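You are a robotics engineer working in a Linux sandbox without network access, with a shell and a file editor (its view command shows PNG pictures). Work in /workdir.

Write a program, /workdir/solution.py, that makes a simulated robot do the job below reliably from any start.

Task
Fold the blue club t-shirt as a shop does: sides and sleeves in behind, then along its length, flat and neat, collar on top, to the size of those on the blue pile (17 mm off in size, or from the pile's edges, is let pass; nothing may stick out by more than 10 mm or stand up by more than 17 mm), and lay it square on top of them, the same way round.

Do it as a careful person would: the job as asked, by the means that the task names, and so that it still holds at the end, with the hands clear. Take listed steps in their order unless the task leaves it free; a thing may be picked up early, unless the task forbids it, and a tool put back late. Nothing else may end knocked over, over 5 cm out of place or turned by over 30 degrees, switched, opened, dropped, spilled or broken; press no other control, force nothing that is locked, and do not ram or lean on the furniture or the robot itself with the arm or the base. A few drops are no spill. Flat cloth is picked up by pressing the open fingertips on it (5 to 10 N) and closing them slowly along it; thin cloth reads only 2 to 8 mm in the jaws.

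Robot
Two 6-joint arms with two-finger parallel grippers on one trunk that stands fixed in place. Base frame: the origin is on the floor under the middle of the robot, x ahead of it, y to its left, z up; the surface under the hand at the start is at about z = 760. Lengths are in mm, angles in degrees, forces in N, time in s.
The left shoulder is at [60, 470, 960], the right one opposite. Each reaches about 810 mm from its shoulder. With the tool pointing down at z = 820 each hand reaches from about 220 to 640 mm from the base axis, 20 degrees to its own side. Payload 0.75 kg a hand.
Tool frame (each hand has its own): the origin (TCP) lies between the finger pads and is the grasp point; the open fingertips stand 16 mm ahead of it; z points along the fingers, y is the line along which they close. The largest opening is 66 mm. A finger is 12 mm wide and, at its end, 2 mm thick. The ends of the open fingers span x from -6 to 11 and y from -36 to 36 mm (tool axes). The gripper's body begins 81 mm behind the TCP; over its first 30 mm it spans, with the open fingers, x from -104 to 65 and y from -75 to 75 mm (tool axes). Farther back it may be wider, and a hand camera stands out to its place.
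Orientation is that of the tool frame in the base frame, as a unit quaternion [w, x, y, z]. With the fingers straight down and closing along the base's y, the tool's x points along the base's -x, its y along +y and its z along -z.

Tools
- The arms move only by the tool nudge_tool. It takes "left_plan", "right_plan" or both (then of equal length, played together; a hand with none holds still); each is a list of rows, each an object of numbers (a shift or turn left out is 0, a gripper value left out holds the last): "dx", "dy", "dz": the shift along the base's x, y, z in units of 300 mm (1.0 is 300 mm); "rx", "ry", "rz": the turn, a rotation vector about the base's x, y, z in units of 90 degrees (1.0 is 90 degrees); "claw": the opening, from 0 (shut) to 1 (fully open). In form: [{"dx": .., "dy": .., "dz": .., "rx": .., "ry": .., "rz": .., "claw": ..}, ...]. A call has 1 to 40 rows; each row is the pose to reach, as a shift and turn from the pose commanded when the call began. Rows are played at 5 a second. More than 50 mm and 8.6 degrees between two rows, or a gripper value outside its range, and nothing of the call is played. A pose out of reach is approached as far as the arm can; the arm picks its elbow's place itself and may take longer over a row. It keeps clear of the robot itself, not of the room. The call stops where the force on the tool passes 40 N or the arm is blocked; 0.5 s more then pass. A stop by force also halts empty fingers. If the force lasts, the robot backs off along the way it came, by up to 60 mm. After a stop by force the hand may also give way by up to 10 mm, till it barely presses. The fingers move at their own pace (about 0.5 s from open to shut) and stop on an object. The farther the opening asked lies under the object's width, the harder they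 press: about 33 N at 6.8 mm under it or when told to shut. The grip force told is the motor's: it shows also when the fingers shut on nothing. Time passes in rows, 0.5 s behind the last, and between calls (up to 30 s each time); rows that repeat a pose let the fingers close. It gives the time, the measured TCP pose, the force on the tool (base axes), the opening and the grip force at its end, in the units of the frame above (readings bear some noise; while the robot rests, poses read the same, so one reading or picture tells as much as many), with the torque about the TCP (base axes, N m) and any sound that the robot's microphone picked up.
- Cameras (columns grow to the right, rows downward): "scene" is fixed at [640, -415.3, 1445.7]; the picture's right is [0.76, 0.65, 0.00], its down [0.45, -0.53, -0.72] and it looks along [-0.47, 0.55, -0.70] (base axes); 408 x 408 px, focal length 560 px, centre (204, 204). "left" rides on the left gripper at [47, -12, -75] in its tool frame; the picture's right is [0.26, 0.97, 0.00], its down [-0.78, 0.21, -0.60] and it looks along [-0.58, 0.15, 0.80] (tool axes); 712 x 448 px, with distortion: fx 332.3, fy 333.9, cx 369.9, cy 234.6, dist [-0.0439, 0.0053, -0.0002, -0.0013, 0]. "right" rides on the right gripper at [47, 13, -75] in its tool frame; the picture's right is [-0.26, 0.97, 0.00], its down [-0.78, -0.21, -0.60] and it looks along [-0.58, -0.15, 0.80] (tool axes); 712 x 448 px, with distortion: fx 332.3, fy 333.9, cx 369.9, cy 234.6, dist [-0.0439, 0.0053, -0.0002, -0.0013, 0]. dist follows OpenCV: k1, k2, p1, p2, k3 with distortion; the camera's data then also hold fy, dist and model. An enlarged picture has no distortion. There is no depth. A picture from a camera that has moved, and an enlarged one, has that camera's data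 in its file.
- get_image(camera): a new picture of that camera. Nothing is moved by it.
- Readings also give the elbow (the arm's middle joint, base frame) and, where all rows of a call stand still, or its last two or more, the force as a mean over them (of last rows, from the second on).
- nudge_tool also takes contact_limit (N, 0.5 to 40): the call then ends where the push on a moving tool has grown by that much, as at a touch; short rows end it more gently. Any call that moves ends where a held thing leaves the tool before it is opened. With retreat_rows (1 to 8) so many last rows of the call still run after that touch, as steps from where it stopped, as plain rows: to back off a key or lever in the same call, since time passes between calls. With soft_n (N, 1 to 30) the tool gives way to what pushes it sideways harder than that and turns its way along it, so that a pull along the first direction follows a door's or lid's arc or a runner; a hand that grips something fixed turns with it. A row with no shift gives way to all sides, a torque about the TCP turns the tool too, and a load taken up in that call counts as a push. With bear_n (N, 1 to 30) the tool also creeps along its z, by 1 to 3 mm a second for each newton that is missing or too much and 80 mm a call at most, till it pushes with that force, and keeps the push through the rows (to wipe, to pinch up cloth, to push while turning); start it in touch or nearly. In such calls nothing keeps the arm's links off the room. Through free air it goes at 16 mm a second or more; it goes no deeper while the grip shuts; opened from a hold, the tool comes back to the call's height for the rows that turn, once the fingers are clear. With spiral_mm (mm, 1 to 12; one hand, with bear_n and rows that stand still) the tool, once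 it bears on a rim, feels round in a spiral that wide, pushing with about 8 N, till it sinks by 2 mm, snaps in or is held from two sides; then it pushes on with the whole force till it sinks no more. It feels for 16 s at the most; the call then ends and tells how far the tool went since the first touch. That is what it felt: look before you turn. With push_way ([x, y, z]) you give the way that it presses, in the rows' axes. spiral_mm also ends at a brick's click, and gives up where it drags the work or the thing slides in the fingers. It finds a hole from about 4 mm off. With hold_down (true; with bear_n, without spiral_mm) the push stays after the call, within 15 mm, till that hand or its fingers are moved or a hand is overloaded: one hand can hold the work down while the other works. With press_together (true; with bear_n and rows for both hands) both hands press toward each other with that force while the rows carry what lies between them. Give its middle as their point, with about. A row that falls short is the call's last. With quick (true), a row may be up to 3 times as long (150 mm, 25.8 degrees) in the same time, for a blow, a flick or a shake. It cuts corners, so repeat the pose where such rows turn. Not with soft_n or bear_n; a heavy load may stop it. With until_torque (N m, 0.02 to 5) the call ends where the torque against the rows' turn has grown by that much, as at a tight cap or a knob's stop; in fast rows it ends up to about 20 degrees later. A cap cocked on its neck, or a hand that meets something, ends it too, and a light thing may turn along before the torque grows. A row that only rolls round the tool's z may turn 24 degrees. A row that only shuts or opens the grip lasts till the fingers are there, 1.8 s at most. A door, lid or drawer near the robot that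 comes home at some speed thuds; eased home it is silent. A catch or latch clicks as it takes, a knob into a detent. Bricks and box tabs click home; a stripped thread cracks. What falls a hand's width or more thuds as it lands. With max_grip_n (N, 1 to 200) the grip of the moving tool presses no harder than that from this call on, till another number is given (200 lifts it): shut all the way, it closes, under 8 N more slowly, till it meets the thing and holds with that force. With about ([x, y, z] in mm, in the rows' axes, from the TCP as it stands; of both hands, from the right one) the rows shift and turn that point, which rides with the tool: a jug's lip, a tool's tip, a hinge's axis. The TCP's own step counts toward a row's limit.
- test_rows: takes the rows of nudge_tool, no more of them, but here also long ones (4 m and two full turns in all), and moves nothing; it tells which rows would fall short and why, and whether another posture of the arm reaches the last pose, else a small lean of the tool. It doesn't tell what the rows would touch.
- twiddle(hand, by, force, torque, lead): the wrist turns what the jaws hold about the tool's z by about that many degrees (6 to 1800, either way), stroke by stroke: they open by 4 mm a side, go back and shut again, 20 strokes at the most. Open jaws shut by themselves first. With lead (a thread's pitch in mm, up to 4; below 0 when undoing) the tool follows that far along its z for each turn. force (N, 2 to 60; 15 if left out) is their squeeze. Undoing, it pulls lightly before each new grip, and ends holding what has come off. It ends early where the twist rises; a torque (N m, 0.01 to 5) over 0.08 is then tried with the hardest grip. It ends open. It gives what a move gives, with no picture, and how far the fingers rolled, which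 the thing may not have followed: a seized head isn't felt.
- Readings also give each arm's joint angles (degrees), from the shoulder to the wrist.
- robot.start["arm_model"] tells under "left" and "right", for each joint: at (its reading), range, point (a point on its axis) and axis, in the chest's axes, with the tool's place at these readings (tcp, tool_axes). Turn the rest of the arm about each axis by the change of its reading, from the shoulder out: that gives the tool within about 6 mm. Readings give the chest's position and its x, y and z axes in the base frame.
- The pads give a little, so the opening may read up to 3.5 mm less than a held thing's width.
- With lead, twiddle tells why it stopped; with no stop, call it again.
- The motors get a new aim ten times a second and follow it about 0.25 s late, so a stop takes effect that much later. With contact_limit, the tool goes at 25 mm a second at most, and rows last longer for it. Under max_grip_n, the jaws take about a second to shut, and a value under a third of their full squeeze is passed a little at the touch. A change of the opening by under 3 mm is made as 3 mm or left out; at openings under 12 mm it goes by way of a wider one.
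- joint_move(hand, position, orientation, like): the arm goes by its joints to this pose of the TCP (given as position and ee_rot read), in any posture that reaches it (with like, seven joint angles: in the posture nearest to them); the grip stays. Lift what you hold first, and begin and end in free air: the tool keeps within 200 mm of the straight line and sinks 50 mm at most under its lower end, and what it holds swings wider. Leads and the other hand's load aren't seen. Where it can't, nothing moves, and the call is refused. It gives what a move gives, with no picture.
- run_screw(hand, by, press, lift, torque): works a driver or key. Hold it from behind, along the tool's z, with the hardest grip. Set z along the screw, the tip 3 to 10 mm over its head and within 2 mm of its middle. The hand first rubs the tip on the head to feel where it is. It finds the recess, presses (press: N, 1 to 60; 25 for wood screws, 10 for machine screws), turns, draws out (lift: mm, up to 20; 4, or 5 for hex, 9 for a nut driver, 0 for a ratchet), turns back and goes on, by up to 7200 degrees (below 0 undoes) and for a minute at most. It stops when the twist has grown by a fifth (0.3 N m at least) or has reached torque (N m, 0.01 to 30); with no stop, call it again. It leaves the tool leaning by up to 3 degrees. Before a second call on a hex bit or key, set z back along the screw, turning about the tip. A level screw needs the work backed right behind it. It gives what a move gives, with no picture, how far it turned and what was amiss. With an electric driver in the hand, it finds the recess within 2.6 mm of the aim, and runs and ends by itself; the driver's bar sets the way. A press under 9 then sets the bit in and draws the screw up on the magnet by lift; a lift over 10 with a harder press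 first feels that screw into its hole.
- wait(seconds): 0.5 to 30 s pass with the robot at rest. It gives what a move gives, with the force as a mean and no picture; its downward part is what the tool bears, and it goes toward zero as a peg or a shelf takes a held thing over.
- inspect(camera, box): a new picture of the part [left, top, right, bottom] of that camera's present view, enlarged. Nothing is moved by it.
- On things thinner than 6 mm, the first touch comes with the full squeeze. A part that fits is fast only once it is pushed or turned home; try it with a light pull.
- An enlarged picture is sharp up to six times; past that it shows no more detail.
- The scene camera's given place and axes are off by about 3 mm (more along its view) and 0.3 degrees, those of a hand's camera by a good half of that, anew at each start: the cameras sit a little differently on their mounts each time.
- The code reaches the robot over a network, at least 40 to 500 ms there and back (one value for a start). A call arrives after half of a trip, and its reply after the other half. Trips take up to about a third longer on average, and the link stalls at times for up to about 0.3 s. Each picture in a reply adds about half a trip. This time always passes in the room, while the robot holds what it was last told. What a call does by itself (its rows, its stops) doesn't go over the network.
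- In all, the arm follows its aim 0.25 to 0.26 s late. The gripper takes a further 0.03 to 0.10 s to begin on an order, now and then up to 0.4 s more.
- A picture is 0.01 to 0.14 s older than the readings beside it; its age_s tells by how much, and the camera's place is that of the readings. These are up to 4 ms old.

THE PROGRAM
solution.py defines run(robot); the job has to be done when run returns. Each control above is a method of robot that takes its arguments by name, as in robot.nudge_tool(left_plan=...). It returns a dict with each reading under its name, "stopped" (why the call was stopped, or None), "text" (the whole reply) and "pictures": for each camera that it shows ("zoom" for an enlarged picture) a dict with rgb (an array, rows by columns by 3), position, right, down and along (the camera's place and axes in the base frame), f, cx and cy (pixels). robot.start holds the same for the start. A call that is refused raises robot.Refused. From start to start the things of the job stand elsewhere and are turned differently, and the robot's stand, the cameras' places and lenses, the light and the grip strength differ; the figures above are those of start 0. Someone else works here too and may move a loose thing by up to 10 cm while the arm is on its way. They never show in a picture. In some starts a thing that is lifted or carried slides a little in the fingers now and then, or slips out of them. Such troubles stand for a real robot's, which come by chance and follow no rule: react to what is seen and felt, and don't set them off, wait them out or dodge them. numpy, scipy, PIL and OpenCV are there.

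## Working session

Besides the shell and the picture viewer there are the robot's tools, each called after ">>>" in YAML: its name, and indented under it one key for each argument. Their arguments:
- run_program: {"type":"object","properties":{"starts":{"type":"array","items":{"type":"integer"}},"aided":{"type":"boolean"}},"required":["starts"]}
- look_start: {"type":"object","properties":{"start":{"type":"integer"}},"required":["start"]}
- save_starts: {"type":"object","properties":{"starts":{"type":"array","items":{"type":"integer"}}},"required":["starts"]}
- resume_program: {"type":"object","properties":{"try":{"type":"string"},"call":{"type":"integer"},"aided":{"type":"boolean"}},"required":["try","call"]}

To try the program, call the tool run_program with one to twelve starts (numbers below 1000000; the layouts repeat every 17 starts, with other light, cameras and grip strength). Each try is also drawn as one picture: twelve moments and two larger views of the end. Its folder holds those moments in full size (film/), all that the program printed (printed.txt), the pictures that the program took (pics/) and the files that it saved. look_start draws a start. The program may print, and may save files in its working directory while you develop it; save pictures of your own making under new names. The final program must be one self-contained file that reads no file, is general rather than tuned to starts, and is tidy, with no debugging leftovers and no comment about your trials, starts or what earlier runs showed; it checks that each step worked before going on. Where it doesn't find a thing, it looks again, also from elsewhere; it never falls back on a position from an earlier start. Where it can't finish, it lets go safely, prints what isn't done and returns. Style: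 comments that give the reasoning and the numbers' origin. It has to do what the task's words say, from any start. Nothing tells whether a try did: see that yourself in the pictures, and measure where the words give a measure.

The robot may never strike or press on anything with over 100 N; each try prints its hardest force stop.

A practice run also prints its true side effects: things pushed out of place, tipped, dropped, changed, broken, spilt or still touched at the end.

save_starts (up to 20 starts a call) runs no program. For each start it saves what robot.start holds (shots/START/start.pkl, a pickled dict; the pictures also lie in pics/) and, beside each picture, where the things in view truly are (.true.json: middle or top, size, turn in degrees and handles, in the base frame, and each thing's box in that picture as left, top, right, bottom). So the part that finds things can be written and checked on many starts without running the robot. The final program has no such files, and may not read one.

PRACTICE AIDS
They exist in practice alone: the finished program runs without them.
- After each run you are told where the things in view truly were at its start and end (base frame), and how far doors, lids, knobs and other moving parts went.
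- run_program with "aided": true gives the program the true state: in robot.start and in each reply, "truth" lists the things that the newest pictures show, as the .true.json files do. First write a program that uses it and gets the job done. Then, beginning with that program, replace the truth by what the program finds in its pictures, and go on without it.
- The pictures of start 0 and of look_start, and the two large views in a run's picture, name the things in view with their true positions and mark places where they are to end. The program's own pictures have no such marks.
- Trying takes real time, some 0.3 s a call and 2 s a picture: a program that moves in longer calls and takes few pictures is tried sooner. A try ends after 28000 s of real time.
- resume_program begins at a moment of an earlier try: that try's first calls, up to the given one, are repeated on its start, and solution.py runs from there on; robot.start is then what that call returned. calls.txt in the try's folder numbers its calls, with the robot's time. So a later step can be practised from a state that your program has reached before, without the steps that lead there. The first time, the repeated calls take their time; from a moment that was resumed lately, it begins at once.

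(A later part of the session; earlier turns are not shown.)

View /workdir/v/m.png

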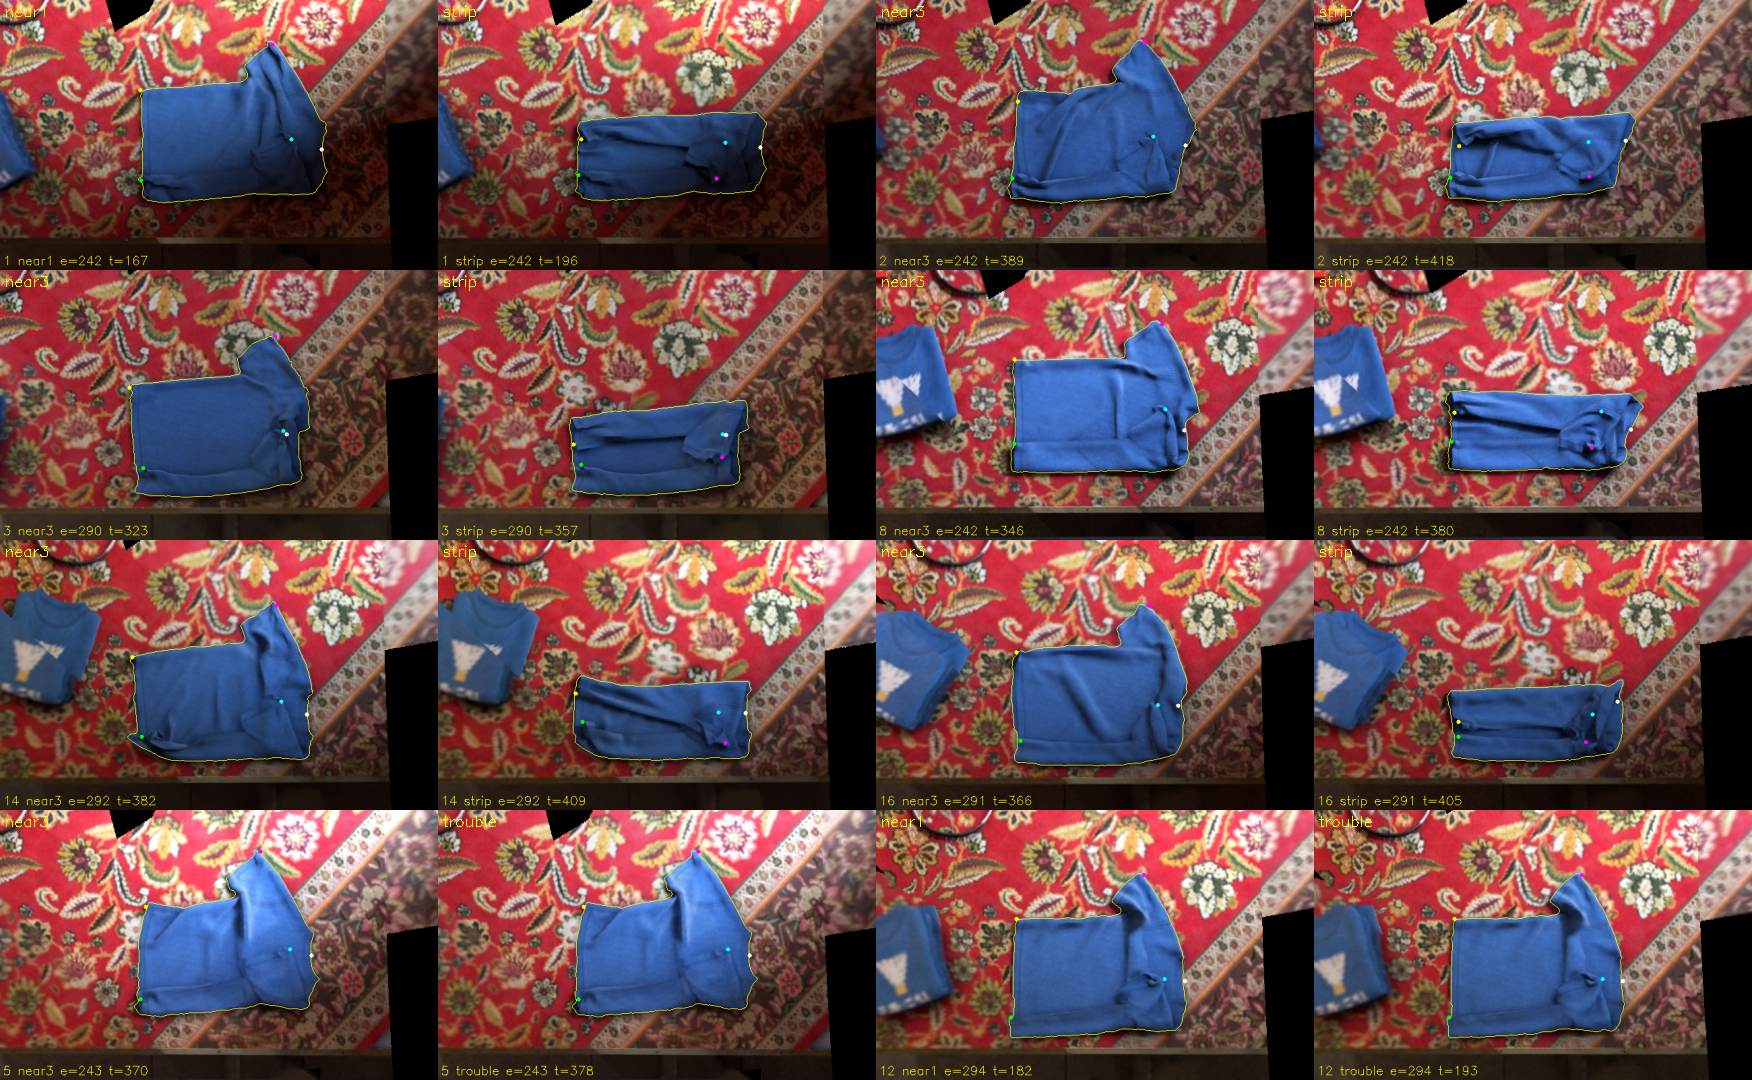

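```bash
cd /workdir && wc -l src/*.py exp.py xlib.py && cat src/a_head.py src/b_view.py src/c_arm.py
```

```text
   62 src/a_head.py
  241 src/b_view.py
  334 src/c_arm.py
  258 src/d_sight.py
   67 src/dbg.py
  145 src/e_cloth.py
  166 src/f_fold.py
  119 src/g_pile.py
   28 exp.py
   57 xlib.py
 1477 total
import numpy as np
import cv2
from scipy import ndimage
from scipy.optimize import least_squares
from scipy.spatial.transform import Rotation

HANDS = ("left", "right")
TABLE_Z = 760.0
UP = np.array([0.0, 0.0, 1.0])


def unit(v):
    v = np.asarray(v, float)
    return v / max(np.linalg.norm(v), 1e-9)


def norm(v):
    return float(np.linalg.norm(v))


def rot(vector):
    """Rotation matrix of a rotation vector in radians."""
    return cv2.Rodrigues(np.asarray(vector, float))[0]


def rotvec(matrix):
    return Rotation.from_matrix(matrix).as_rotvec()


def at(xy, height=0.0):
    """The point so far above the table."""
    return np.array([xy[0], xy[1], TABLE_Z + height])


def across(v):
    """A plane vector turned a quarter turn to the left."""
    return np.array([-v[1], v[0]])


def heading(degrees):
    return np.array([np.cos(np.radians(degrees)), np.sin(np.radians(degrees))])


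def bearing(v):
    return float(np.degrees(np.arctan2(v[1], v[0])))


def wrap(degrees):
    return (degrees + 180.0) % 360.0 - 180.0


def disc(radius):
    return cv2.getStructuringElement(cv2.MORPH_ELLIPSE, (2 * radius + 1,) * 2)


def grow(mask, radius):
    return cv2.dilate(mask.astype(np.uint8), disc(radius)) > 0


def shrink(mask, radius):
    return cv2.erode(mask.astype(np.uint8), disc(radius)) > 0


# ---------------------------------------------------------------- pictures

# Top views are drawn on one grid over the table: rows run along x, columns along y.
CELL = 1.5
GRID_ORIGIN = np.array([150.0, -810.0])
GRID_SHAPE = (520, 1000)

# Outlines of the fingers in the left camera, as tangents (right, down); the right
# camera is its mirror image. They are drawn a little wide, as the mounts vary.
OPEN_FINGERS = (
    [(-1.3, -0.27), (-0.30, -0.335), (-0.30, -0.21), (-0.90, 0.78), (-1.3, 0.78)],
    [(0.325, -0.175), (0.262, -0.07), (0.435, 0.78), (1.3, 0.78), (1.3, 0.30), (0.87, 0.13)],
)
SHUT_FINGERS = (
    [(0.01, -0.26), (-0.30, -0.13), (-0.52, -0.16), (-0.67, -0.07), (-0.79, 0.20), (-0.80, 0.38),
     (-1.1, 0.78), (1.0, 0.78), (0.91, 0.35), (0.82, 0.13), (0.46, 0.05)],
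)


def to_cells(xy):
    """Table coordinates to (column, row) of the grid."""
    return ((np.asarray(xy, float)[..., :2] - GRID_ORIGIN) / CELL)[..., ::-1]


def from_cells(cells):
    return np.asarray(cells, float)[..., ::-1] * CELL + GRID_ORIGIN


GRID_XY = from_cells(np.dstack(np.meshgrid(np.arange(GRID_SHAPE[1]),
                                           np.arange(GRID_SHAPE[0])))).astype(np.float32)


def blueness(rgb):
    """How much of a pixel's colour is blue over red, -1 to 1, whatever its brightness."""
    rgb = rgb.astype(np.float32)
    return (rgb[..., 2] - rgb[..., 0]) / (rgb[..., 2] + rgb[..., 0] + 16.0)


class View:
    """One picture with its camera; place and axes are corrected once it has been located."""

    def __init__(self, picture, camera, opening=None):
        self.camera = camera
        self.rgb = np.asarray(picture["rgb"])
        self.told_place = np.array(picture["position"], float)
        axes = np.array([picture["right"], picture["down"], picture["along"]], float).T
        self.told_axes = Rotation.from_matrix(axes).as_matrix()
        self.place, self.axes = self.told_place.copy(), self.told_axes.copy()
        self.focal = np.array([picture["f"], picture.get("fy", picture["f"])], float)
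        self.centre = np.array([picture["cx"], picture["cy"]], float)
        self.dist = np.array(picture.get("dist", np.zeros(5)), float)
        self.located = False
        self.clear = np.ones(self.rgb.shape[:2], np.uint8)
        if opening is not None:
            for outline in OPEN_FINGERS if opening > 60 else SHUT_FINGERS + OPEN_FINGERS * (opening > 12):
                outline = np.array(outline) * (1 if camera == "left" else -1, 1)
                cv2.fillPoly(self.clear, [np.int32(np.round(self.pixels(outline)))], 0)

    def pixels(self, tangents):
        x, y = tangents[..., 0], tangents[..., 1]
        k1, k2, p1, p2, k3 = self.dist.astype(x.dtype)
        r2 = np.minimum(x * x + y * y, 3.0)
        gain = 1 + r2 * (k1 + r2 * (k2 + r2 * k3))
        u = x * gain + 2 * p1 * x * y + p2 * (r2 + 2 * x * x)
        v = y * gain + 2 * p2 * x * y + p1 * (r2 + 2 * y * y)
        return np.stack([u, v], -1) * self.focal.astype(x.dtype) + self.centre.astype(x.dtype)

    def tangents(self, points):
        """Directions of base-frame points in the camera; points behind it land far outside."""
        points = np.asarray(points)
        local = (points - self.place.astype(points.dtype)) @ self.axes.astype(points.dtype)
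        return np.where(local[..., 2:] > 5, local[..., :2] / np.maximum(local[..., 2:], 5), 3)

    def project(self, points):
        return self.pixels(self.tangents(points))

    def rays(self, pixels):
        matrix = np.array([[self.focal[0], 0, self.centre[0]], [0, self.focal[1], self.centre[1]], [0, 0, 1]])
        flat = cv2.undistortPoints(np.asarray(pixels, float).reshape(-1, 1, 2), matrix, self.dist)[:, 0]
        return np.c_[flat, np.ones(len(flat))] @ self.axes.T

    def on_plane(self, pixels, height=0.0):
        rays = self.rays(pixels)
        return (self.place + rays * ((TABLE_Z + height - self.place[2]) / rays[:, 2:]))[:, :2]

    def from_above(self, height=0.0):
        """The picture redrawn on the grid: colours, what is seen, and mm per pixel there."""
        points = np.dstack([GRID_XY, np.full(GRID_SHAPE, TABLE_Z + height, np.float32)])
        uv = np.ascontiguousarray(self.project(points), np.float32)
        colours = cv2.remap(self.rgb, uv, None, cv2.INTER_LINEAR)
        seen = cv2.remap(self.clear * 255, uv, None, cv2.INTER_LINEAR) > 250
        offset = points - self.place.astype(np.float32)
        reach = np.linalg.norm(offset, axis=2)
        depth = np.maximum(offset @ self.axes[:, 2].astype(np.float32), 1)
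        coarse = np.sqrt(depth ** 3 / max(self.place[2] - TABLE_Z - height, 1)) / self.focal[0]
        return colours, seen & (reach < 4 * (self.place[2] - TABLE_Z)), coarse.astype(np.float32)

    def pattern(self):
        """The table cover's pattern from above, free of the lighting, and where it shows."""
        colours, seen, coarse = self.from_above()
        smooth = cv2.GaussianBlur(colours, (0, 0), 1.0)
        blue = shrink(blueness(smooth) > 0.15, 3)
        lit = cv2.blur(smooth.max(2), (9, 9)) > 14
        seen = shrink(seen & lit & ~grow(blue, 7), 1) & (coarse < 4.5)
        weight = seen.astype(np.float32)
        green = np.log(smooth[..., 1].astype(np.float32) + 12)
        mean = cv2.GaussianBlur(green * weight, (0, 0), 6) / (cv2.GaussianBlur(weight, (0, 0), 6) + 1e-6)
        return (green - mean) * weight, seen, coarse


def match_patches(pattern, seen, reference, known, search, half=14, most=110):
    """Pairs of table points that show the same piece of pattern in two top views."""
    size = (2 * half + 1,) * 2
    whole = cv2.blur(seen.astype(np.float32), size) > 0.97
    whole &= cv2.blur(pattern * pattern, size) > 0.08 ** 2
    whole &= cv2.blur(known.astype(np.float32), size) > 0.8
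    margin = half + search
    whole[:margin] = whole[-margin - 1:] = whole[:, :margin] = whole[:, -margin - 1:] = False
    stride = max(6, int(np.sqrt(whole.sum() / most)))
    pairs = []
    for row, col in np.argwhere(whole[::stride, ::stride]) * stride:
        patch = pattern[row - half:row + half + 1, col - half:col + half + 1]
        area = reference[row - margin:row + margin + 1, col - margin:col + margin + 1]
        score = cv2.matchTemplate(area, patch, cv2.TM_CCOEFF_NORMED)
        _, best, _, (u, v) = cv2.minMaxLoc(score)
        if best < 0.55 or not (0 < u < 2 * search and 0 < v < 2 * search):
            continue
        du = (score[v, u + 1] - score[v, u - 1]) / (2 * (2 * best - score[v, u + 1] - score[v, u - 1]) + 1e-9)
        dv = (score[v + 1, u] - score[v - 1, u]) / (2 * (2 * best - score[v + 1, u] - score[v - 1, u]) + 1e-9)
        pairs.append([(col, row), (col + u + du - search, row + v + dv - search)])
    return from_cells(np.array(pairs, float).reshape(-1, 2, 2))


def consistent(pairs, tolerance):
    """The pairs that one mapping between two views of a plane explains."""
    if len(pairs) < 8:
        return pairs[:0]
    _, good = cv2.findHomography(pairs[:, 0], pairs[:, 1], cv2.RANSAC, tolerance)
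    good = np.zeros(len(pairs), bool) if good is None else good[:, 0] > 0
    return pairs[good] if good.sum() >= max(8, 0.3 * len(pairs)) else pairs[:0]


def local_rays(view, xy):
    return (np.c_[xy, np.full(len(xy), TABLE_Z)] - view.place) @ view.axes


def hit_table(place, axes, rays):
    rays = rays @ axes.T
    return place[:2] + rays[:, :2] * ((TABLE_Z - place[2]) / rays[:, 2:])


class TableMap:
    """The pattern of the table cover as a map, on which every later picture is located.

    The arms' readings are degrees off, which is centimetres on the table; the
    pattern gives a camera's place to about a millimetre.
    """

    def __init__(self, views):
        for search, tolerance in ((40, 5.0), (10, 2.5), (4, 1.5)):
            links = self.adjust(views, search, tolerance)
        self.sum = np.zeros(GRID_SHAPE, np.float32)
        self.weight = np.zeros(GRID_SHAPE, np.float32)
        for view, count in zip(views, links):
            view.located = count >= 25
            if view.located:
                self.add(view)

    @staticmethod
    def adjust(views, search, tolerance):
        """Move all cameras till their pictures agree; the told poses are weak anchors."""
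        tops = [view.pattern() for view in views]
        ties, links = [], np.zeros(len(views), int)
        for i in range(len(views)):
            for j in range(i):
                pairs = consistent(match_patches(*tops[i][:2], *tops[j][:2], search, most=50), tolerance)
                if len(pairs):
                    ties.append((i, j, local_rays(views[i], pairs[:, 0]), local_rays(views[j], pairs[:, 1])))
                    links[[i, j]] += len(pairs)
        # Errors of the told poses as the robot's description gives them (mm, radians).
        slack = np.array([[3] * 3 + [0.005] * 3 if v.camera == "scene" else [7] * 3 + [0.07] * 3 for v in views])

        now = np.array([np.r_[v.place - v.told_place, rotvec(v.axes @ v.told_axes.T)] for v in views])

        def poses(x):
            moves = now + x.reshape(-1, 6) * slack
            return [(v.told_place + d[:3], rot(d[3:]) @ v.told_axes) for v, d in zip(views, moves)]

        def misfit(x):
            cameras = poses(x)
            gaps = [(hit_table(*cameras[i], a) - hit_table(*cameras[j], b)).ravel() for i, j, a, b in ties]
            return np.concatenate([gap / np.sqrt(1 + np.abs(gap)) for gap in gaps] + [x + (now / slack).ravel()])

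        for view, pose in zip(views, poses(least_squares(misfit, np.zeros(now.size), max_nfev=15).x)):
            view.place, view.axes = pose
        return links

    def add(self, view, only_new=False):
        pattern, seen, coarse = view.pattern()
        weight = seen / np.maximum(coarse, 1.0) ** 4
        if only_new:
            weight[self.weight > 0] *= 0.05
        self.sum += pattern * weight
        self.weight += weight

    def locate(self, view, search=30):
        """Correct a view's pose by the map; it keeps its predicted pose if too little pattern shows."""
        reference = self.sum / (self.weight + 1e-9)
        place, axes = view.place, view.axes
        slack = np.array([6.0] * 3 + [0.03] * 3)
        for reach, tolerance in ((search, 4.0), (5, 1.5)):
            pattern, seen, _ = view.pattern()
            pairs = consistent(match_patches(pattern, seen, reference, self.weight > 0, reach), tolerance)
            if len(pairs) < 12:
                view.place, view.axes = place, axes
                return False
            rays = local_rays(view, pairs[:, 0])

            def misfit(x):
                d = x * slack
                return np.r_[(hit_table(place + d[:3], rot(d[3:]) @ axes, rays) - pairs[:, 1]).ravel(), x]

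            fit = least_squares(misfit, np.zeros(6))
            view.place, view.axes = place + (fit.x * slack)[:3], rot((fit.x * slack)[3:]) @ axes
        view.located = True
        return True


def top_view(views, height=0.0):
    """One picture from above, each spot taken from the views that show it best."""
    total = np.zeros(GRID_SHAPE + (3,), np.float32)
< truncated lines 321-394 >
...eros(3)              # where in its play each big joint rests
        self.offset = np.zeros(6)              # the usual gap from reading to aim, play apart
        self.rest = np.zeros(6)                # that gap after the last move

    def read(self, reply):
        w, x, y, z = reply[self.name + "_ee_rot"]
        self.tcp = np.array(reply[self.name + "_position"], float)
        self.axes = Rotation.from_quat([x, y, z, w]).as_matrix()
        self.opening = reply[self.name + "_grip_width"]
        self.joints = reply[self.name + "_joint angles"]

    def jacobian(self, tcp, axes):
        """How the tool moves and turns with each of the six joints, elbow up."""
        wrist = tcp - axes[:, 2] * self.hand
        out = unit(wrist - self.shoulder)
        span = min(norm(wrist - self.shoulder), self.upper + self.fore - 0.1)
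        pitch = unit([-out[1], out[0], 0.0])
        along = (self.upper ** 2 - self.fore ** 2 + span ** 2) / (2 * span)
        elbow = self.shoulder + out * along + np.cross(out, pitch) * np.sqrt(self.upper ** 2 - along ** 2)
        forearm = unit(wrist - elbow)
        bend = np.cross(forearm, axes[:, 2])
        bend = unit(bend * np.sign(bend @ pitch + 0.3 * norm(bend)) + 0.05 * pitch)
        points = np.array([self.shoulder, self.shoulder, elbow, wrist, wrist, wrist])
        directions = np.array([UP, pitch, pitch, forearm, bend, axes[:, 2]])
        return np.vstack([np.cross(directions, tcp - points).T, directions.T])

    def aims_for(self, readings, offset):
        """Aims that bring the tool to these readings: each joint is led on by its play."""
        aims, last = [], self.tcp - self.axes[:, 2] * self.hand
        for pose in readings:
            jacobian = self.jacobian(pose.tip, pose.axes)[:, :3]
            wrist = pose.tip - pose.axes[:, 2] * self.hand
            levers = jacobian[:3] + np.cross(jacobian[3:].T, wrist - pose.tip).T
            turns = np.linalg.solve(levers.T @ levers + 10.0 ** 2 * np.eye(3), levers.T @ (wrist - last))
            moving = np.abs(turns) * np.linalg.norm(levers, axis=0) > 0.7
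            self.strain = np.where(moving, PLAY * np.sign(turns), self.strain)
            lead = jacobian @ self.strain + offset
            aims.append(Pose(pose.tip + lead[:3], rot(lead[3:]) @ pose.axes, pose.opening))
            last = wrist
        return aims

    def arrived(self, aim, offset, trust):
        """Learn from where a move has ended. Without an aim, the robot has put its own back at the tool."""
        self.moves += 1
        self.aim = aim or Pose(self.tcp, self.axes)
        jacobian = self.jacobian(self.tcp, self.axes)
        gap = np.r_[self.aim.tip - self.tcp, rotvec(self.aim.axes @ self.axes.T)]
        if aim is None:
            offset = self.offset = np.zeros(6)
        usual = gap - jacobian[:, :3] @ self.strain
        self.offset = self.offset + trust * (usual - self.offset) * (aim is not None)
        self.strain = np.clip(np.linalg.lstsq(jacobian, gap - offset, rcond=None)[0][:3], -PLAY, PLAY)
        self.rest = gap - jacobian[:, :3] @ self.strain

    def carried(self, pose, shift):
        """The pose shifted a little by the big joints alone, so that the wrist's play stays out of it."""
        jacobian = self.jacobian(self.tcp, self.axes)[:, :3]
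        levers = jacobian[:3] + np.cross(jacobian[3:].T, self.axes @ TIP).T
        turns = np.linalg.solve(levers.T @ levers + 30.0 ** 2 * np.eye(3), levers.T @ shift)
        return Pose(pose.tip + levers @ turns, rot(jacobian[3:] @ turns) @ pose.axes)

    def note(self, view):
        """Learn from a located picture how far the tool is from its reading."""
        turn = view.axes @ view.told_axes.T
        shift = view.place + turn @ (self.tcp - view.told_place) - self.tcp
        scale = np.array([2.0] * 3 + [0.012] * 3)   # how well a picture tells it (mm, radians)
        rows = self.jacobian(self.tcp, self.axes) / scale[:, None]
        self.sightings.append((self.tcp, self.moves, rows.T @ rows, rows.T @ (np.r_[shift, rotvec(turn)] / scale)))

    def error(self, tcp, axes):
        """Shift and turn from reading to truth, as joint offsets fitted to near and recent sightings."""
        if not self.sightings:
            return np.zeros(6)
        places, moves, normals, sides = map(np.array, zip(*self.sightings[-40:]))
        weights = (0.5 + np.linalg.norm(places - tcp, axis=1) / 100 + 0.3 * np.minimum(self.moves - moves, 3)) ** -2
        offsets = np.linalg.solve(np.eye(6) / 0.04 ** 2 + np.tensordot(weights, normals, 1), weights @ sides)
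        return self.jacobian(tcp, axes) @ offsets

    def truth_of(self, tcp, axes, opening=None):
        error = self.error(tcp, axes)
        axes = rot(error[3:]) @ axes
        return Pose(tcp + error[:3] + axes @ TIP, axes, opening)

    def reading_for(self, pose):
        """The reading at which the tool truly has this pose."""
        tcp = pose.tip - pose.axes @ TIP
        error = self.error(tcp, pose.axes)
        error = self.error(tcp - error[:3], rot(-error[3:]) @ pose.axes)
        return tcp - error[:3], rot(-error[3:]) @ pose.axes

    def spare(self, tip, axes):
        """Degrees (or mm of clearance) left to the nearest limit, for a stack of tool axes."""
        error = self.error(tip - axes[0] @ TIP, axes[0])
        pointing = axes[:, :, 2] @ rot(-error[3:]).T
        wrist = tip - error[:3] - axes @ TIP - pointing * self.hand - self.shoulder
        span, radius = np.linalg.norm(wrist, axis=1), np.linalg.norm(wrist[:, :2], axis=1)
        cosine = (self.upper ** 2 - self.fore ** 2 + span ** 2) / (2 * span * self.upper)
        upper = np.arctan2(radius, wrist[:, 2]) - np.arccos(np.minimum(cosine, 1))
        elbow = self.upper * np.c_[wrist[:, :2] * (np.sin(upper) / radius)[:, None], np.cos(upper)]
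        forearm = (wrist - elbow) / self.fore
        pitch = np.c_[-wrist[:, 1], wrist[:, 0], 0 * radius] / radius[:, None]
        ahead, aside, under = (np.sum(pointing * axis, 1) for axis in (forearm, pitch, np.cross(pitch, forearm)))
        bend, roll = np.degrees([np.arctan2(np.hypot(aside, under), ahead), np.arctan2(np.abs(aside), under)])
        body = tip + np.swapaxes(axes @ BODY.T, 1, 2)
        if self.pile is not None:
            over = np.abs(self.pile.local(body)) < (PILE_LENGTH / 2 + 25, PILE_WIDTH / 2 + 25)
            body[..., 2] -= PILE_TOP * over.all(2)
        clearance = body[..., 2].min(1) - TABLE_Z
        # Kept in hand: 12 mm of stretch, 1.5 degrees at the shoulder, 6 at the wrist and 8 mm under the
        # gripper's body. Near the straight wrist, or bent upward from it, the forearm would roll over.
        return np.min([(self.upper + self.fore - 12 - span) / 5, self.most_bend - 6 - bend, clearance - 8,
                       self.most_shoulder - 1.5 - np.degrees(upper) + UPPER_ARM_KINK, bend - 16, 95 - roll], 0)

    def leaned(self, pose, way=None, extra=0.0):
        """The pose, leaned toward `way` (degrees; else away from the shoulder) no more than the arm
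        needs to reach it, and what is then spare."""
        way = bearing(pose.tip - self.shoulder) if way is None else way
        turns = np.outer(np.radians(np.arange(0, 110, 1.0)), np.r_[-across(heading(way)), 0])
        axes = Rotation.from_rotvec(turns).as_matrix() @ pose.axes
        spare = self.spare(pose.tip, axes) - extra
        best = np.argmax(np.minimum(spare, 0))
        return Pose(pose.tip, axes[best], pose.opening), spare[best]

    def within_reach(self, pose):
        """The pose with the lean that it needs; if no lean will do, it is drawn in toward the shoulder."""
        inward = np.r_[unit((self.shoulder - pose.tip)[:2]), 0.0]
        for short in range(0, 300, 3):
            near, spare = self.leaned(pose.shifted(inward * short, pose.opening))
            if spare >= 0:
                break
        return near

    def upright(self, tip, opening=None, turn=0.0):
        """Fingers down at `tip`, turned so much from the way that the arm points."""
        return Pose(tip, tool_axes(bearing(tip - self.shoulder) + turn), opening)

    def halfway(self, first, second):
        """The pose between two others. The wrist can't roll round by the back, so it takes the long way."""
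        middle = first.toward(second, 0.5)
        turns = [wrap(pose.facing() - bearing(pose.tip - self.shoulder)) for pose in (first, second)]
        return self.upright(middle.tip, middle.opening, np.mean(turns)) if np.ptp(turns) > 130 else middle

    def level(self, tip, facing=None):
        """A pose with both fingertips at the height of `tip`, facing as near to `facing` as
        the arm can; None where that is out of reach."""
        straight = bearing(tip - self.shoulder)
        turn = 0.0 if facing is None else wrap(facing - straight)
        for share in np.linspace(1, 0, 1 + int(abs(turn) / 4 + 0.99)):
            pose, spare = self.leaned(self.upright(tip, None, turn * share), straight + turn * share, 0.5)
            if spare >= 0:
                return pose
        return None


class Trouble(Exception):
    """A step has not worked; what lies on the table has to be looked at afresh."""


class Rig:
    """Both arms and their cameras."""

    def __init__(self, robot):
        self.robot = robot
        self.arms = {hand: Arm(hand, robot.start) for hand in HANDS}
        self.map = None

    def pose(self, hand):
        """Where the hand truly is."""
        arm = self.arms[hand]
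        return arm.truth_of(arm.tcp, arm.axes, arm.opening)

    def send(self, rows, **options):
        """One call of the arms' tool; the rows are aims, for each hand."""
        arguments = {}
        for hand in rows[0]:
            start = self.arms[hand].aim
            arguments[hand + "_plan"] = plan = []
            for pose in (row[hand] for row in rows):
                values = np.r_[(pose.tip - start.tip) / 300, rotvec(pose.axes @ start.axes.T) / (np.pi / 2)]
                plan.append(dict(zip(("dx", "dy", "dz", "rx", "ry", "rz"), map(float, values))))
                if pose.opening is not None:
                    plan[-1]["claw"] = float(np.clip(pose.opening / JAWS, 0, 1))
        reply = self.robot.nudge_tool(**arguments, **options)
        for arm in self.arms.values():
            arm.read(reply)
        return reply

    def play(self, plans, fine=False, **options):
        """Play rows of true poses, as many for each hand. Fine moves go on from the last one's error."""
        offsets = {hand: self.arms[hand].rest if fine else self.arms[hand].offset for hand in plans}
        aims = {}
        for hand, plan in plans.items():
            arm = self.arms[hand]
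            aims[hand] = arm.aims_for([Pose(*arm.reading_for(pose), pose.opening) for pose in plan], offsets[hand])
        rows, last = [], {hand: self.arms[hand].aim for hand in plans}
        for poses in zip(*aims.values()):   # no step may pass 50 mm or 8.6 degrees
            row = dict(zip(plans, poses))
            parts = max(last[hand].steps_to(row[hand], 49.5, 8.5) for hand in plans)
            rows += [{hand: last[hand].toward(row[hand], (i + 1) / parts) for hand in plans} for i in range(parts)]
            last = row
        for first in range(0, len(rows), 40):
            part = rows[first:first + 40]
            reply, trouble = self.send(part, **options), None
            for hand in plans:
                arm, aim = self.arms[hand], Pose(part[-1][hand].tip, part[-1][hand].axes)
                lost = reply["stopped"] or norm(aim.tip - arm.tcp - arm.offset[:3]) > 40
                # Only a free arm tells its usual error; the first moves and a limit of reach tell most.
                free = arm.opening > 20 and not fine and first + 40 >= len(rows)
                trust = 1.0 if hand + " hand out of reach" in reply["text"] else max(0.25, 1 / (1.3 + arm.moves)) * free
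                arm.arrived(None if lost else aim, offsets[hand], trust)
                if lost:
                    trouble = reply["stopped"] or "the %s arm fell short" % hand
            if trouble:
                raise Trouble("a move has failed: %s" % trouble)

    def reachable(self, poses, linked):
        """The poses as the arms can take them. Linked hands hold one cloth: where one falls short, both give way."""
        for _ in range(3):
            near = {hand: self.arms[hand].within_reach(pose) for hand, pose in poses.items()}
            short = max((near[hand].tip - poses[hand].tip for hand in poses), key=norm)
            if not linked or norm(short) < 1:
                break
            poses = {hand: pose.shifted(short, pose.opening) for hand, pose in poses.items()}
        return near

    def go(self, *waypoints, step=42.0, turn=7.5, stay=0, linked=False):
        """Lead the hands through waypoints (each a pose for every hand), leaning them as reach demands."""
        last, rows = {hand: self.pose(hand) for hand in waypoints[0]}, []
        for poses in waypoints:
            poses = self.reachable(poses, linked)
            middle = {hand: self.arms[hand].halfway(last[hand], poses[hand]) for hand in poses}
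            count = max(middle[hand].steps_to(poses[hand], step / 2, turn / 2) for hand in poses)
            for share in np.linspace(0, 2, count + 1)[1:]:
                ends = (last, middle, share) if share < 1 else (middle, poses, share - 1)
                rows.append(self.reachable({h: ends[0][h].toward(ends[1][h], ends[2]) for h in poses}, linked))
            last = poses
        self.play({hand: [row[hand] for row in rows + rows[-1:] * stay] for hand in last})

    def settle(self, tips, tolerance=2.0, tries=2):
        """Friction leaves the fingertips some millimetres off: move on by what is missing."""
        for _ in range(tries):
            plans = {}
            for hand, tip in tips.items():
                now = self.pose(hand)
                if norm(tip - now.tip) > tolerance:
                    plans[hand] = [self.arms[hand].carried(now, (tip - now.tip) * share) for share in (0.6, 1.0)]
            if not plans:
                break
            self.play(plans, fine=True)

    def grip(self, hands, opening):
        """Move the fingers alone."""
        self.send([{hand: self.arms[hand].aim.shifted(0, opening) for hand in hands}])

    def view(self, hand, picture):
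        """A hand camera's picture, with its pose as far as the arm's errors are known."""
        arm = self.arms[hand]
        view = View(picture, hand, arm.opening)
        error = arm.error(arm.tcp, arm.axes)
        turn = rot(error[3:])
        view.place = arm.tcp + error[:3] + turn @ (view.told_place - arm.tcp)
        view.axes = turn @ view.told_axes
        return view

    def look(self, hand):
        view = self.view(hand, self.robot.get_image(camera=hand)["pictures"][hand])
        if self.map is not None and self.map.locate(view):
            self.arms[hand].note(view)
        return view
```

```bash
cd /workdir && cat src/d_sight.py
```

```text
# ---------------------------------------------------------------- what lies on the table

BLUE = 0.15   # the shirts' blueness is over 0.3 even in shade; that of the cover and the print is under 0.05

# Shapes are in mm: (toward the collar, to the left of that). The pile's were measured on its top shirt.
PILE_TOP = 42.0
PILE_LENGTH, PILE_WIDTH = 222.0, 180.0


def mirrored(half):
    """A whole outline from its left half."""
    half = np.array(half, float)
    return np.vstack([half, half[::-1] * (1, -1)])


PILE_OUTLINE = mirrored([(-110, 70), (-102, 83), (-75, 87), (80, 90), (90, 84), (99, 61), (108, 50), (98, 20)])
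PILE_PRINT = mirrored([(-80, 12), (-55, 12), (2, 36)])


def cells_in(polygon):
    mask = np.zeros(GRID_SHAPE, np.uint8)
    cv2.fillPoly(mask, [np.int32(np.round(to_cells(polygon) * 8))], 1, shift=3)
    return mask > 0


def sample(image, xy):
    """Values of a top view at table points."""
    cells = to_cells(xy)
    return ndimage.map_coordinates(image.astype(np.float32), [cells[..., 1], cells[..., 0]], order=1, mode="nearest")


def depth_in(mask):
    """Distance from the mask's rim in mm, positive inside."""
    inside, outside = (cv2.distanceTransform(m.astype(np.uint8), cv2.DIST_L2, 5) for m in (mask, ~mask))
    return np.where(mask, inside - 0.5, 0.5 - outside) * CELL


def largest_part(mask):
    count, labels, stats, _ = cv2.connectedComponentsWithStats(mask.astype(np.uint8))
    return labels == 1 + np.argmax(stats[1:, cv2.CC_STAT_AREA]) if count > 1 else mask


def along_rim(polygon, spacing=6.0):
    """Evenly spaced points on a polygon."""
    pieces = zip(polygon, np.roll(polygon, -1, 0))
    return np.vstack([np.linspace(a, b, max(1, int(norm(b - a) / spacing)), endpoint=False) for a, b in pieces])


class Frame:
    """A place on the table with a heading in degrees."""

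    def __init__(self, origin, angle):
        self.origin, self.angle = np.array(origin, float), float(angle)
        self.axes = np.array([heading(angle), across(heading(angle))])

    def __call__(self, points):
        return self.origin + np.asarray(points, float) @ self.axes

    def local(self, xy):
        return (np.asarray(xy, float)[..., :2] - self.origin) @ self.axes.T


def search_shape(evidence, inner, outer, holes=(), rim=18.0):
    """The frame in which `inner` covers most of the evidence (-1 to 1) and least of it lies round `outer`."""
    coarse = 4
    small = cv2.resize(evidence.astype(np.float32), None, fx=1 / coarse, fy=1 / coarse, interpolation=cv2.INTER_AREA)
    size, middle = CELL * coarse, (outer.min(0) + outer.max(0)) / 2
    half = int((np.linalg.norm(outer - middle, axis=1).max() + rim) / size) + 2

    def drawn(polygons, angle):
        outlines = [Frame((0, 0), angle)(polygon - middle)[:, ::-1] / size + half for polygon in polygons]
        return cv2.fillPoly(np.zeros((2 * half + 1,) * 2, np.uint8), [np.int32(np.round(o * 8)) for o in outlines], 1, shift=3)

    best = (-np.inf, None)
    for angle in range(0, 360, 4):
        most = drawn([outer, *holes], angle)
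        weights = np.float32(drawn([inner, *holes], angle)) + most - grow(most, int(rim / size))
        _, score, _, cell = cv2.minMaxLoc(cv2.filter2D(small, -1, weights, borderType=cv2.BORDER_CONSTANT))
        if score / np.abs(weights).sum() > best[0]:
            place = Frame(from_cells((np.array(cell) + 0.5) * coarse - 0.5), angle)
            best = (score / np.abs(weights).sum(), Frame(place(-middle), angle))
    return best


def snap(frame, points, mask, seen, scale=3.0):
    """Move a frame till its points lie on the mask's rim; points far from the rim count little."""
    depth, known = depth_in(mask), shrink(seen, 3)

    def moved(x):
        return Frame(frame.origin + x[:2] * 10, frame.angle + x[2] * 3)

    points = points[sample(known, frame(points)) > 0.5]
    if len(points) < 10:
        return frame
    return moved(least_squares(lambda x: sample(depth, moved(x)(points)), np.zeros(3), loss="cauchy",
                               f_scale=scale, diff_step=None, x_scale=1.0, jac="3-point").x)


def table_edge(views):
    """The x at which the red cover begins; the table's edge runs along y."""
    colours, seen = top_view(views)
    colours = colours.astype(np.float32) + 5
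    red = (colours[..., 0] > 2 * colours[..., 1]) & (colours[..., 0] > 1.6 * colours[..., 2])
    middle = np.abs(GRID_XY[0, :, 1] - 150) < 350
    share = red[:, middle].sum(1) / np.maximum(seen[:, middle].sum(1), 50)
    covered = np.flatnonzero(ndimage.minimum_filter1d(share, 15, origin=-7) > 0.04)
    if not len(covered):
        raise Trouble("the table's edge is not in view")
    return float(GRID_XY[covered[0], 0, 0])


def blue_in(views, height):
    """Where the views show blue at this height, and where they show anything."""
    colours, seen = top_view(views, height)
    return (blueness(cv2.GaussianBlur(colours, (0, 0), 0.8)) > BLUE) & seen, seen


def find_pile(views):
    """The frame of the pile's top shirt, by its outline and its print; None if it is not in view."""
    blue, seen = blue_in(views, PILE_TOP - 5)
    score, frame = search_shape(2.0 * blue - seen, PILE_OUTLINE, PILE_OUTLINE, [PILE_PRINT])
    if score < 0.62:
        return None
    solid = ndimage.binary_fill_holes(shrink(grow(blue, 5), 5))
    return snap(frame, along_rim(PILE_OUTLINE), solid, seen)


class Sight:
    """The loose shirt from above: its outline, and its print."""

    def __init__(self, views, pile, height=6.0):
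        self.views = views
        votes = np.zeros(GRID_SHAPE, np.float32)
        self.seen = np.zeros(GRID_SHAPE, bool)
        for view in views:
            colours, seen, coarse = view.from_above(height)
            if pile is not None:
                seen &= ~self.behind(pile, view, height)
            tint = blueness(cv2.GaussianBlur(colours, (0, 0), 0.8))
            # A raised fold hides the cover from one side only, so red that is seen outweighs blue.
            # Grey may be cover, but also print, deep shade or an arm.
            light = colours.max(2)
            blue = tint > BLUE * np.clip(light / 70, 0.35, 1)   # in deep shade all colours fade
            vote = np.where(blue, 1.0, np.where(tint < -0.25, -4.0, -0.9 * (light > 60)))
            votes += seen * vote / np.maximum(coarse, 0.7) ** 3
            self.seen |= seen
        self.blue = grow(shrink(votes > 0, 1), 1)
        # The print is white: gaps of its size within the blue are cloth too.
        self.cloth = ndimage.binary_fill_holes(largest_part(shrink(grow(self.blue, 4), 4)))
        self.area = self.cloth.sum() * CELL ** 2
        self.points = GRID_XY[self.cloth].astype(float)
        self.depth = depth_in(self.cloth)

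    @staticmethod
    def behind(pile, view, height):
        """The cells that the pile hides from a camera; its lower shirt may stand out by 15 mm."""
        corners = pile(mirrored([(-PILE_LENGTH / 2 - 12, PILE_WIDTH / 2 + 15), (PILE_LENGTH / 2 + 15, PILE_WIDTH / 2 + 15)]))
        above = view.place[2] - TABLE_Z
        shadow = view.place[:2] + (corners - view.place[:2]) * (above - height) / (above - PILE_TOP)
        return cells_in(cv2.convexHull(np.float32(np.vstack([corners, shadow])))[:, 0])

    def tip(self, way, inset=15.0):
        """The spot just inside the cloth's farthest end in this direction, and the way that end points."""
        inner = self.points[sample(self.depth, self.points) > 4]
        end = inner[np.argmax(inner @ way)]
        near = self.points[np.linalg.norm(self.points - end, axis=1) < 40]
        out = unit(end - near.mean(0))
        return end - out * (inset - 5), out

    def corner(self, near, out):
        """The cloth's corner that points toward `out`, within 40 mm of `near`; None if there is no cloth."""
        points = self.points[np.linalg.norm(self.points - near, axis=1) < 40]
        points = points[sample(self.depth, points) > 3] if len(points) else points
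        return points[np.argmax(points @ out)] + out * 4 if len(points) else None

    def ends(self):
        """The two tips that lie farthest apart, the left one first."""
        hull = cv2.convexHull(np.float32(self.points))[:, 0].astype(float)
        gaps = hull[:, None] - hull
        way = unit(gaps[np.unravel_index(np.argmax(np.linalg.norm(gaps, axis=2)), gaps.shape[:2])])
        way = way * np.sign(way[1] or 1)
        return self.tip(way), self.tip(-way)

    def reach(self, point, way, most=70.0):
        """How far the cloth goes on from a point in this direction; negative if it ends before the point."""
        steps = np.arange(-most, most, 0.5)
        inside = sample(self.depth, point + np.outer(steps, way)) > 0
        return float(steps[np.flatnonzero(inside)[-1]]) if inside.any() else -most

    def agrees(self, view, pile, spot):
        """Whether a closer picture still shows the cloth round this spot where it was."""
        close = Sight([view], pile)
        zone = close.seen & self.seen & (np.linalg.norm(GRID_XY - spot[:2].astype(np.float32), axis=2) < 90)
        wrong = zone & ((close.blue & (self.depth < -14)) | (~close.blue & shrink(self.blue, 8)))
        return wrong.sum() < 0.12 * zone.sum() + 30


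# The shirt as it lies flat, from the middle of its hem; measured on pictures of it.
SHIRT = mirrored([(0, 157), (242, 159), (236, 200), (315, 248), (372, 165), (408, 72), (424, 53), (412, 35)])
SHIRT_PRINT = mirrored([(200, 55), (228, 55), (322, 45)])
SHIRT_LENGTH, SHIRT_SIDE = 424.0, 157.0
SLEEVE_TIP = SHIRT[3]


def shoulder_line(n):
    """How far from the hem the shirt ends, so far from its middle."""
    return float(np.interp(abs(n), SHIRT[6:2:-1, 1], SHIRT[6:2:-1, 0]))


def cut(polygon, point, away):
    """What is left of a polygon when all beyond `point`, in the direction `away`, is taken off."""
    beyond = (polygon - point) @ np.asarray(away, float)
    kept = []
    for a, b, over_a, over_b in zip(polygon, np.roll(polygon, -1, 0), beyond, np.roll(beyond, -1)):
        if over_a <= 0:
            kept.append(a)
        if over_a * over_b < 0:
            kept.append(a + (b - a) * over_a / (over_a - over_b))
    return np.array(kept)


def between(left, right):
    """The shirt between two lines along it."""
    return cut(cut(SHIRT, (0, left), (0, 1)), (0, right), (0, -1))


class Lie:
    """One way in which the shirt may lie: cloth all over `inner`, none outside `outer`."""

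    def __init__(self, sight, inner, outer):
        _, frame = search_shape(2.0 * sight.cloth - sight.seen, inner, outer)
        points = along_rim(inner)
        sure = np.array([cv2.pointPolygonTest(np.float32(outer), tuple(p), True) < 1 for p in points])
        self.frame = frame = snap(frame, points[sure], sight.cloth, sight.seen)
        body = cells_in(frame(inner))
        wrong = (shrink(body, 4) & ~sight.cloth) | (sight.cloth & ~grow(cells_in(frame(outer)), 4))
        self.misfit = wrong.sum() / body.sum()
        # Only the front bears a print.
        self.front = (cells_in(frame(SHIRT_PRINT)) & sight.cloth & ~sight.blue).sum() * CELL ** 2 > 200


def lying_flat(sight):
    """The body spread out; the sleeves may be bent in."""
    return Lie(sight, between(158, -158), SHIRT)


def lying_slant(sight, side):
    """Folded from a sleeve's tip to the hem's far corner; `side` (1 or -1) is that corner's, which lies flat."""
    inner, outer = (cut(SHIRT, (d, 0), (-0.75, -0.66 * side)) for d in (165, 60))
    inner = cut(inner, (0, -90 * side), (0, -side))
    return Lie(sight, inner, outer)



def lying_half(sight, side):
    """One side lies flat (`side`, 1 or -1); the other is folded in."""
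    return Lie(sight, *(cut(outline, (0, -n * side), (0, -side)) for outline, n in ((between(158, -158), 70), (SHIRT, 125))))
```

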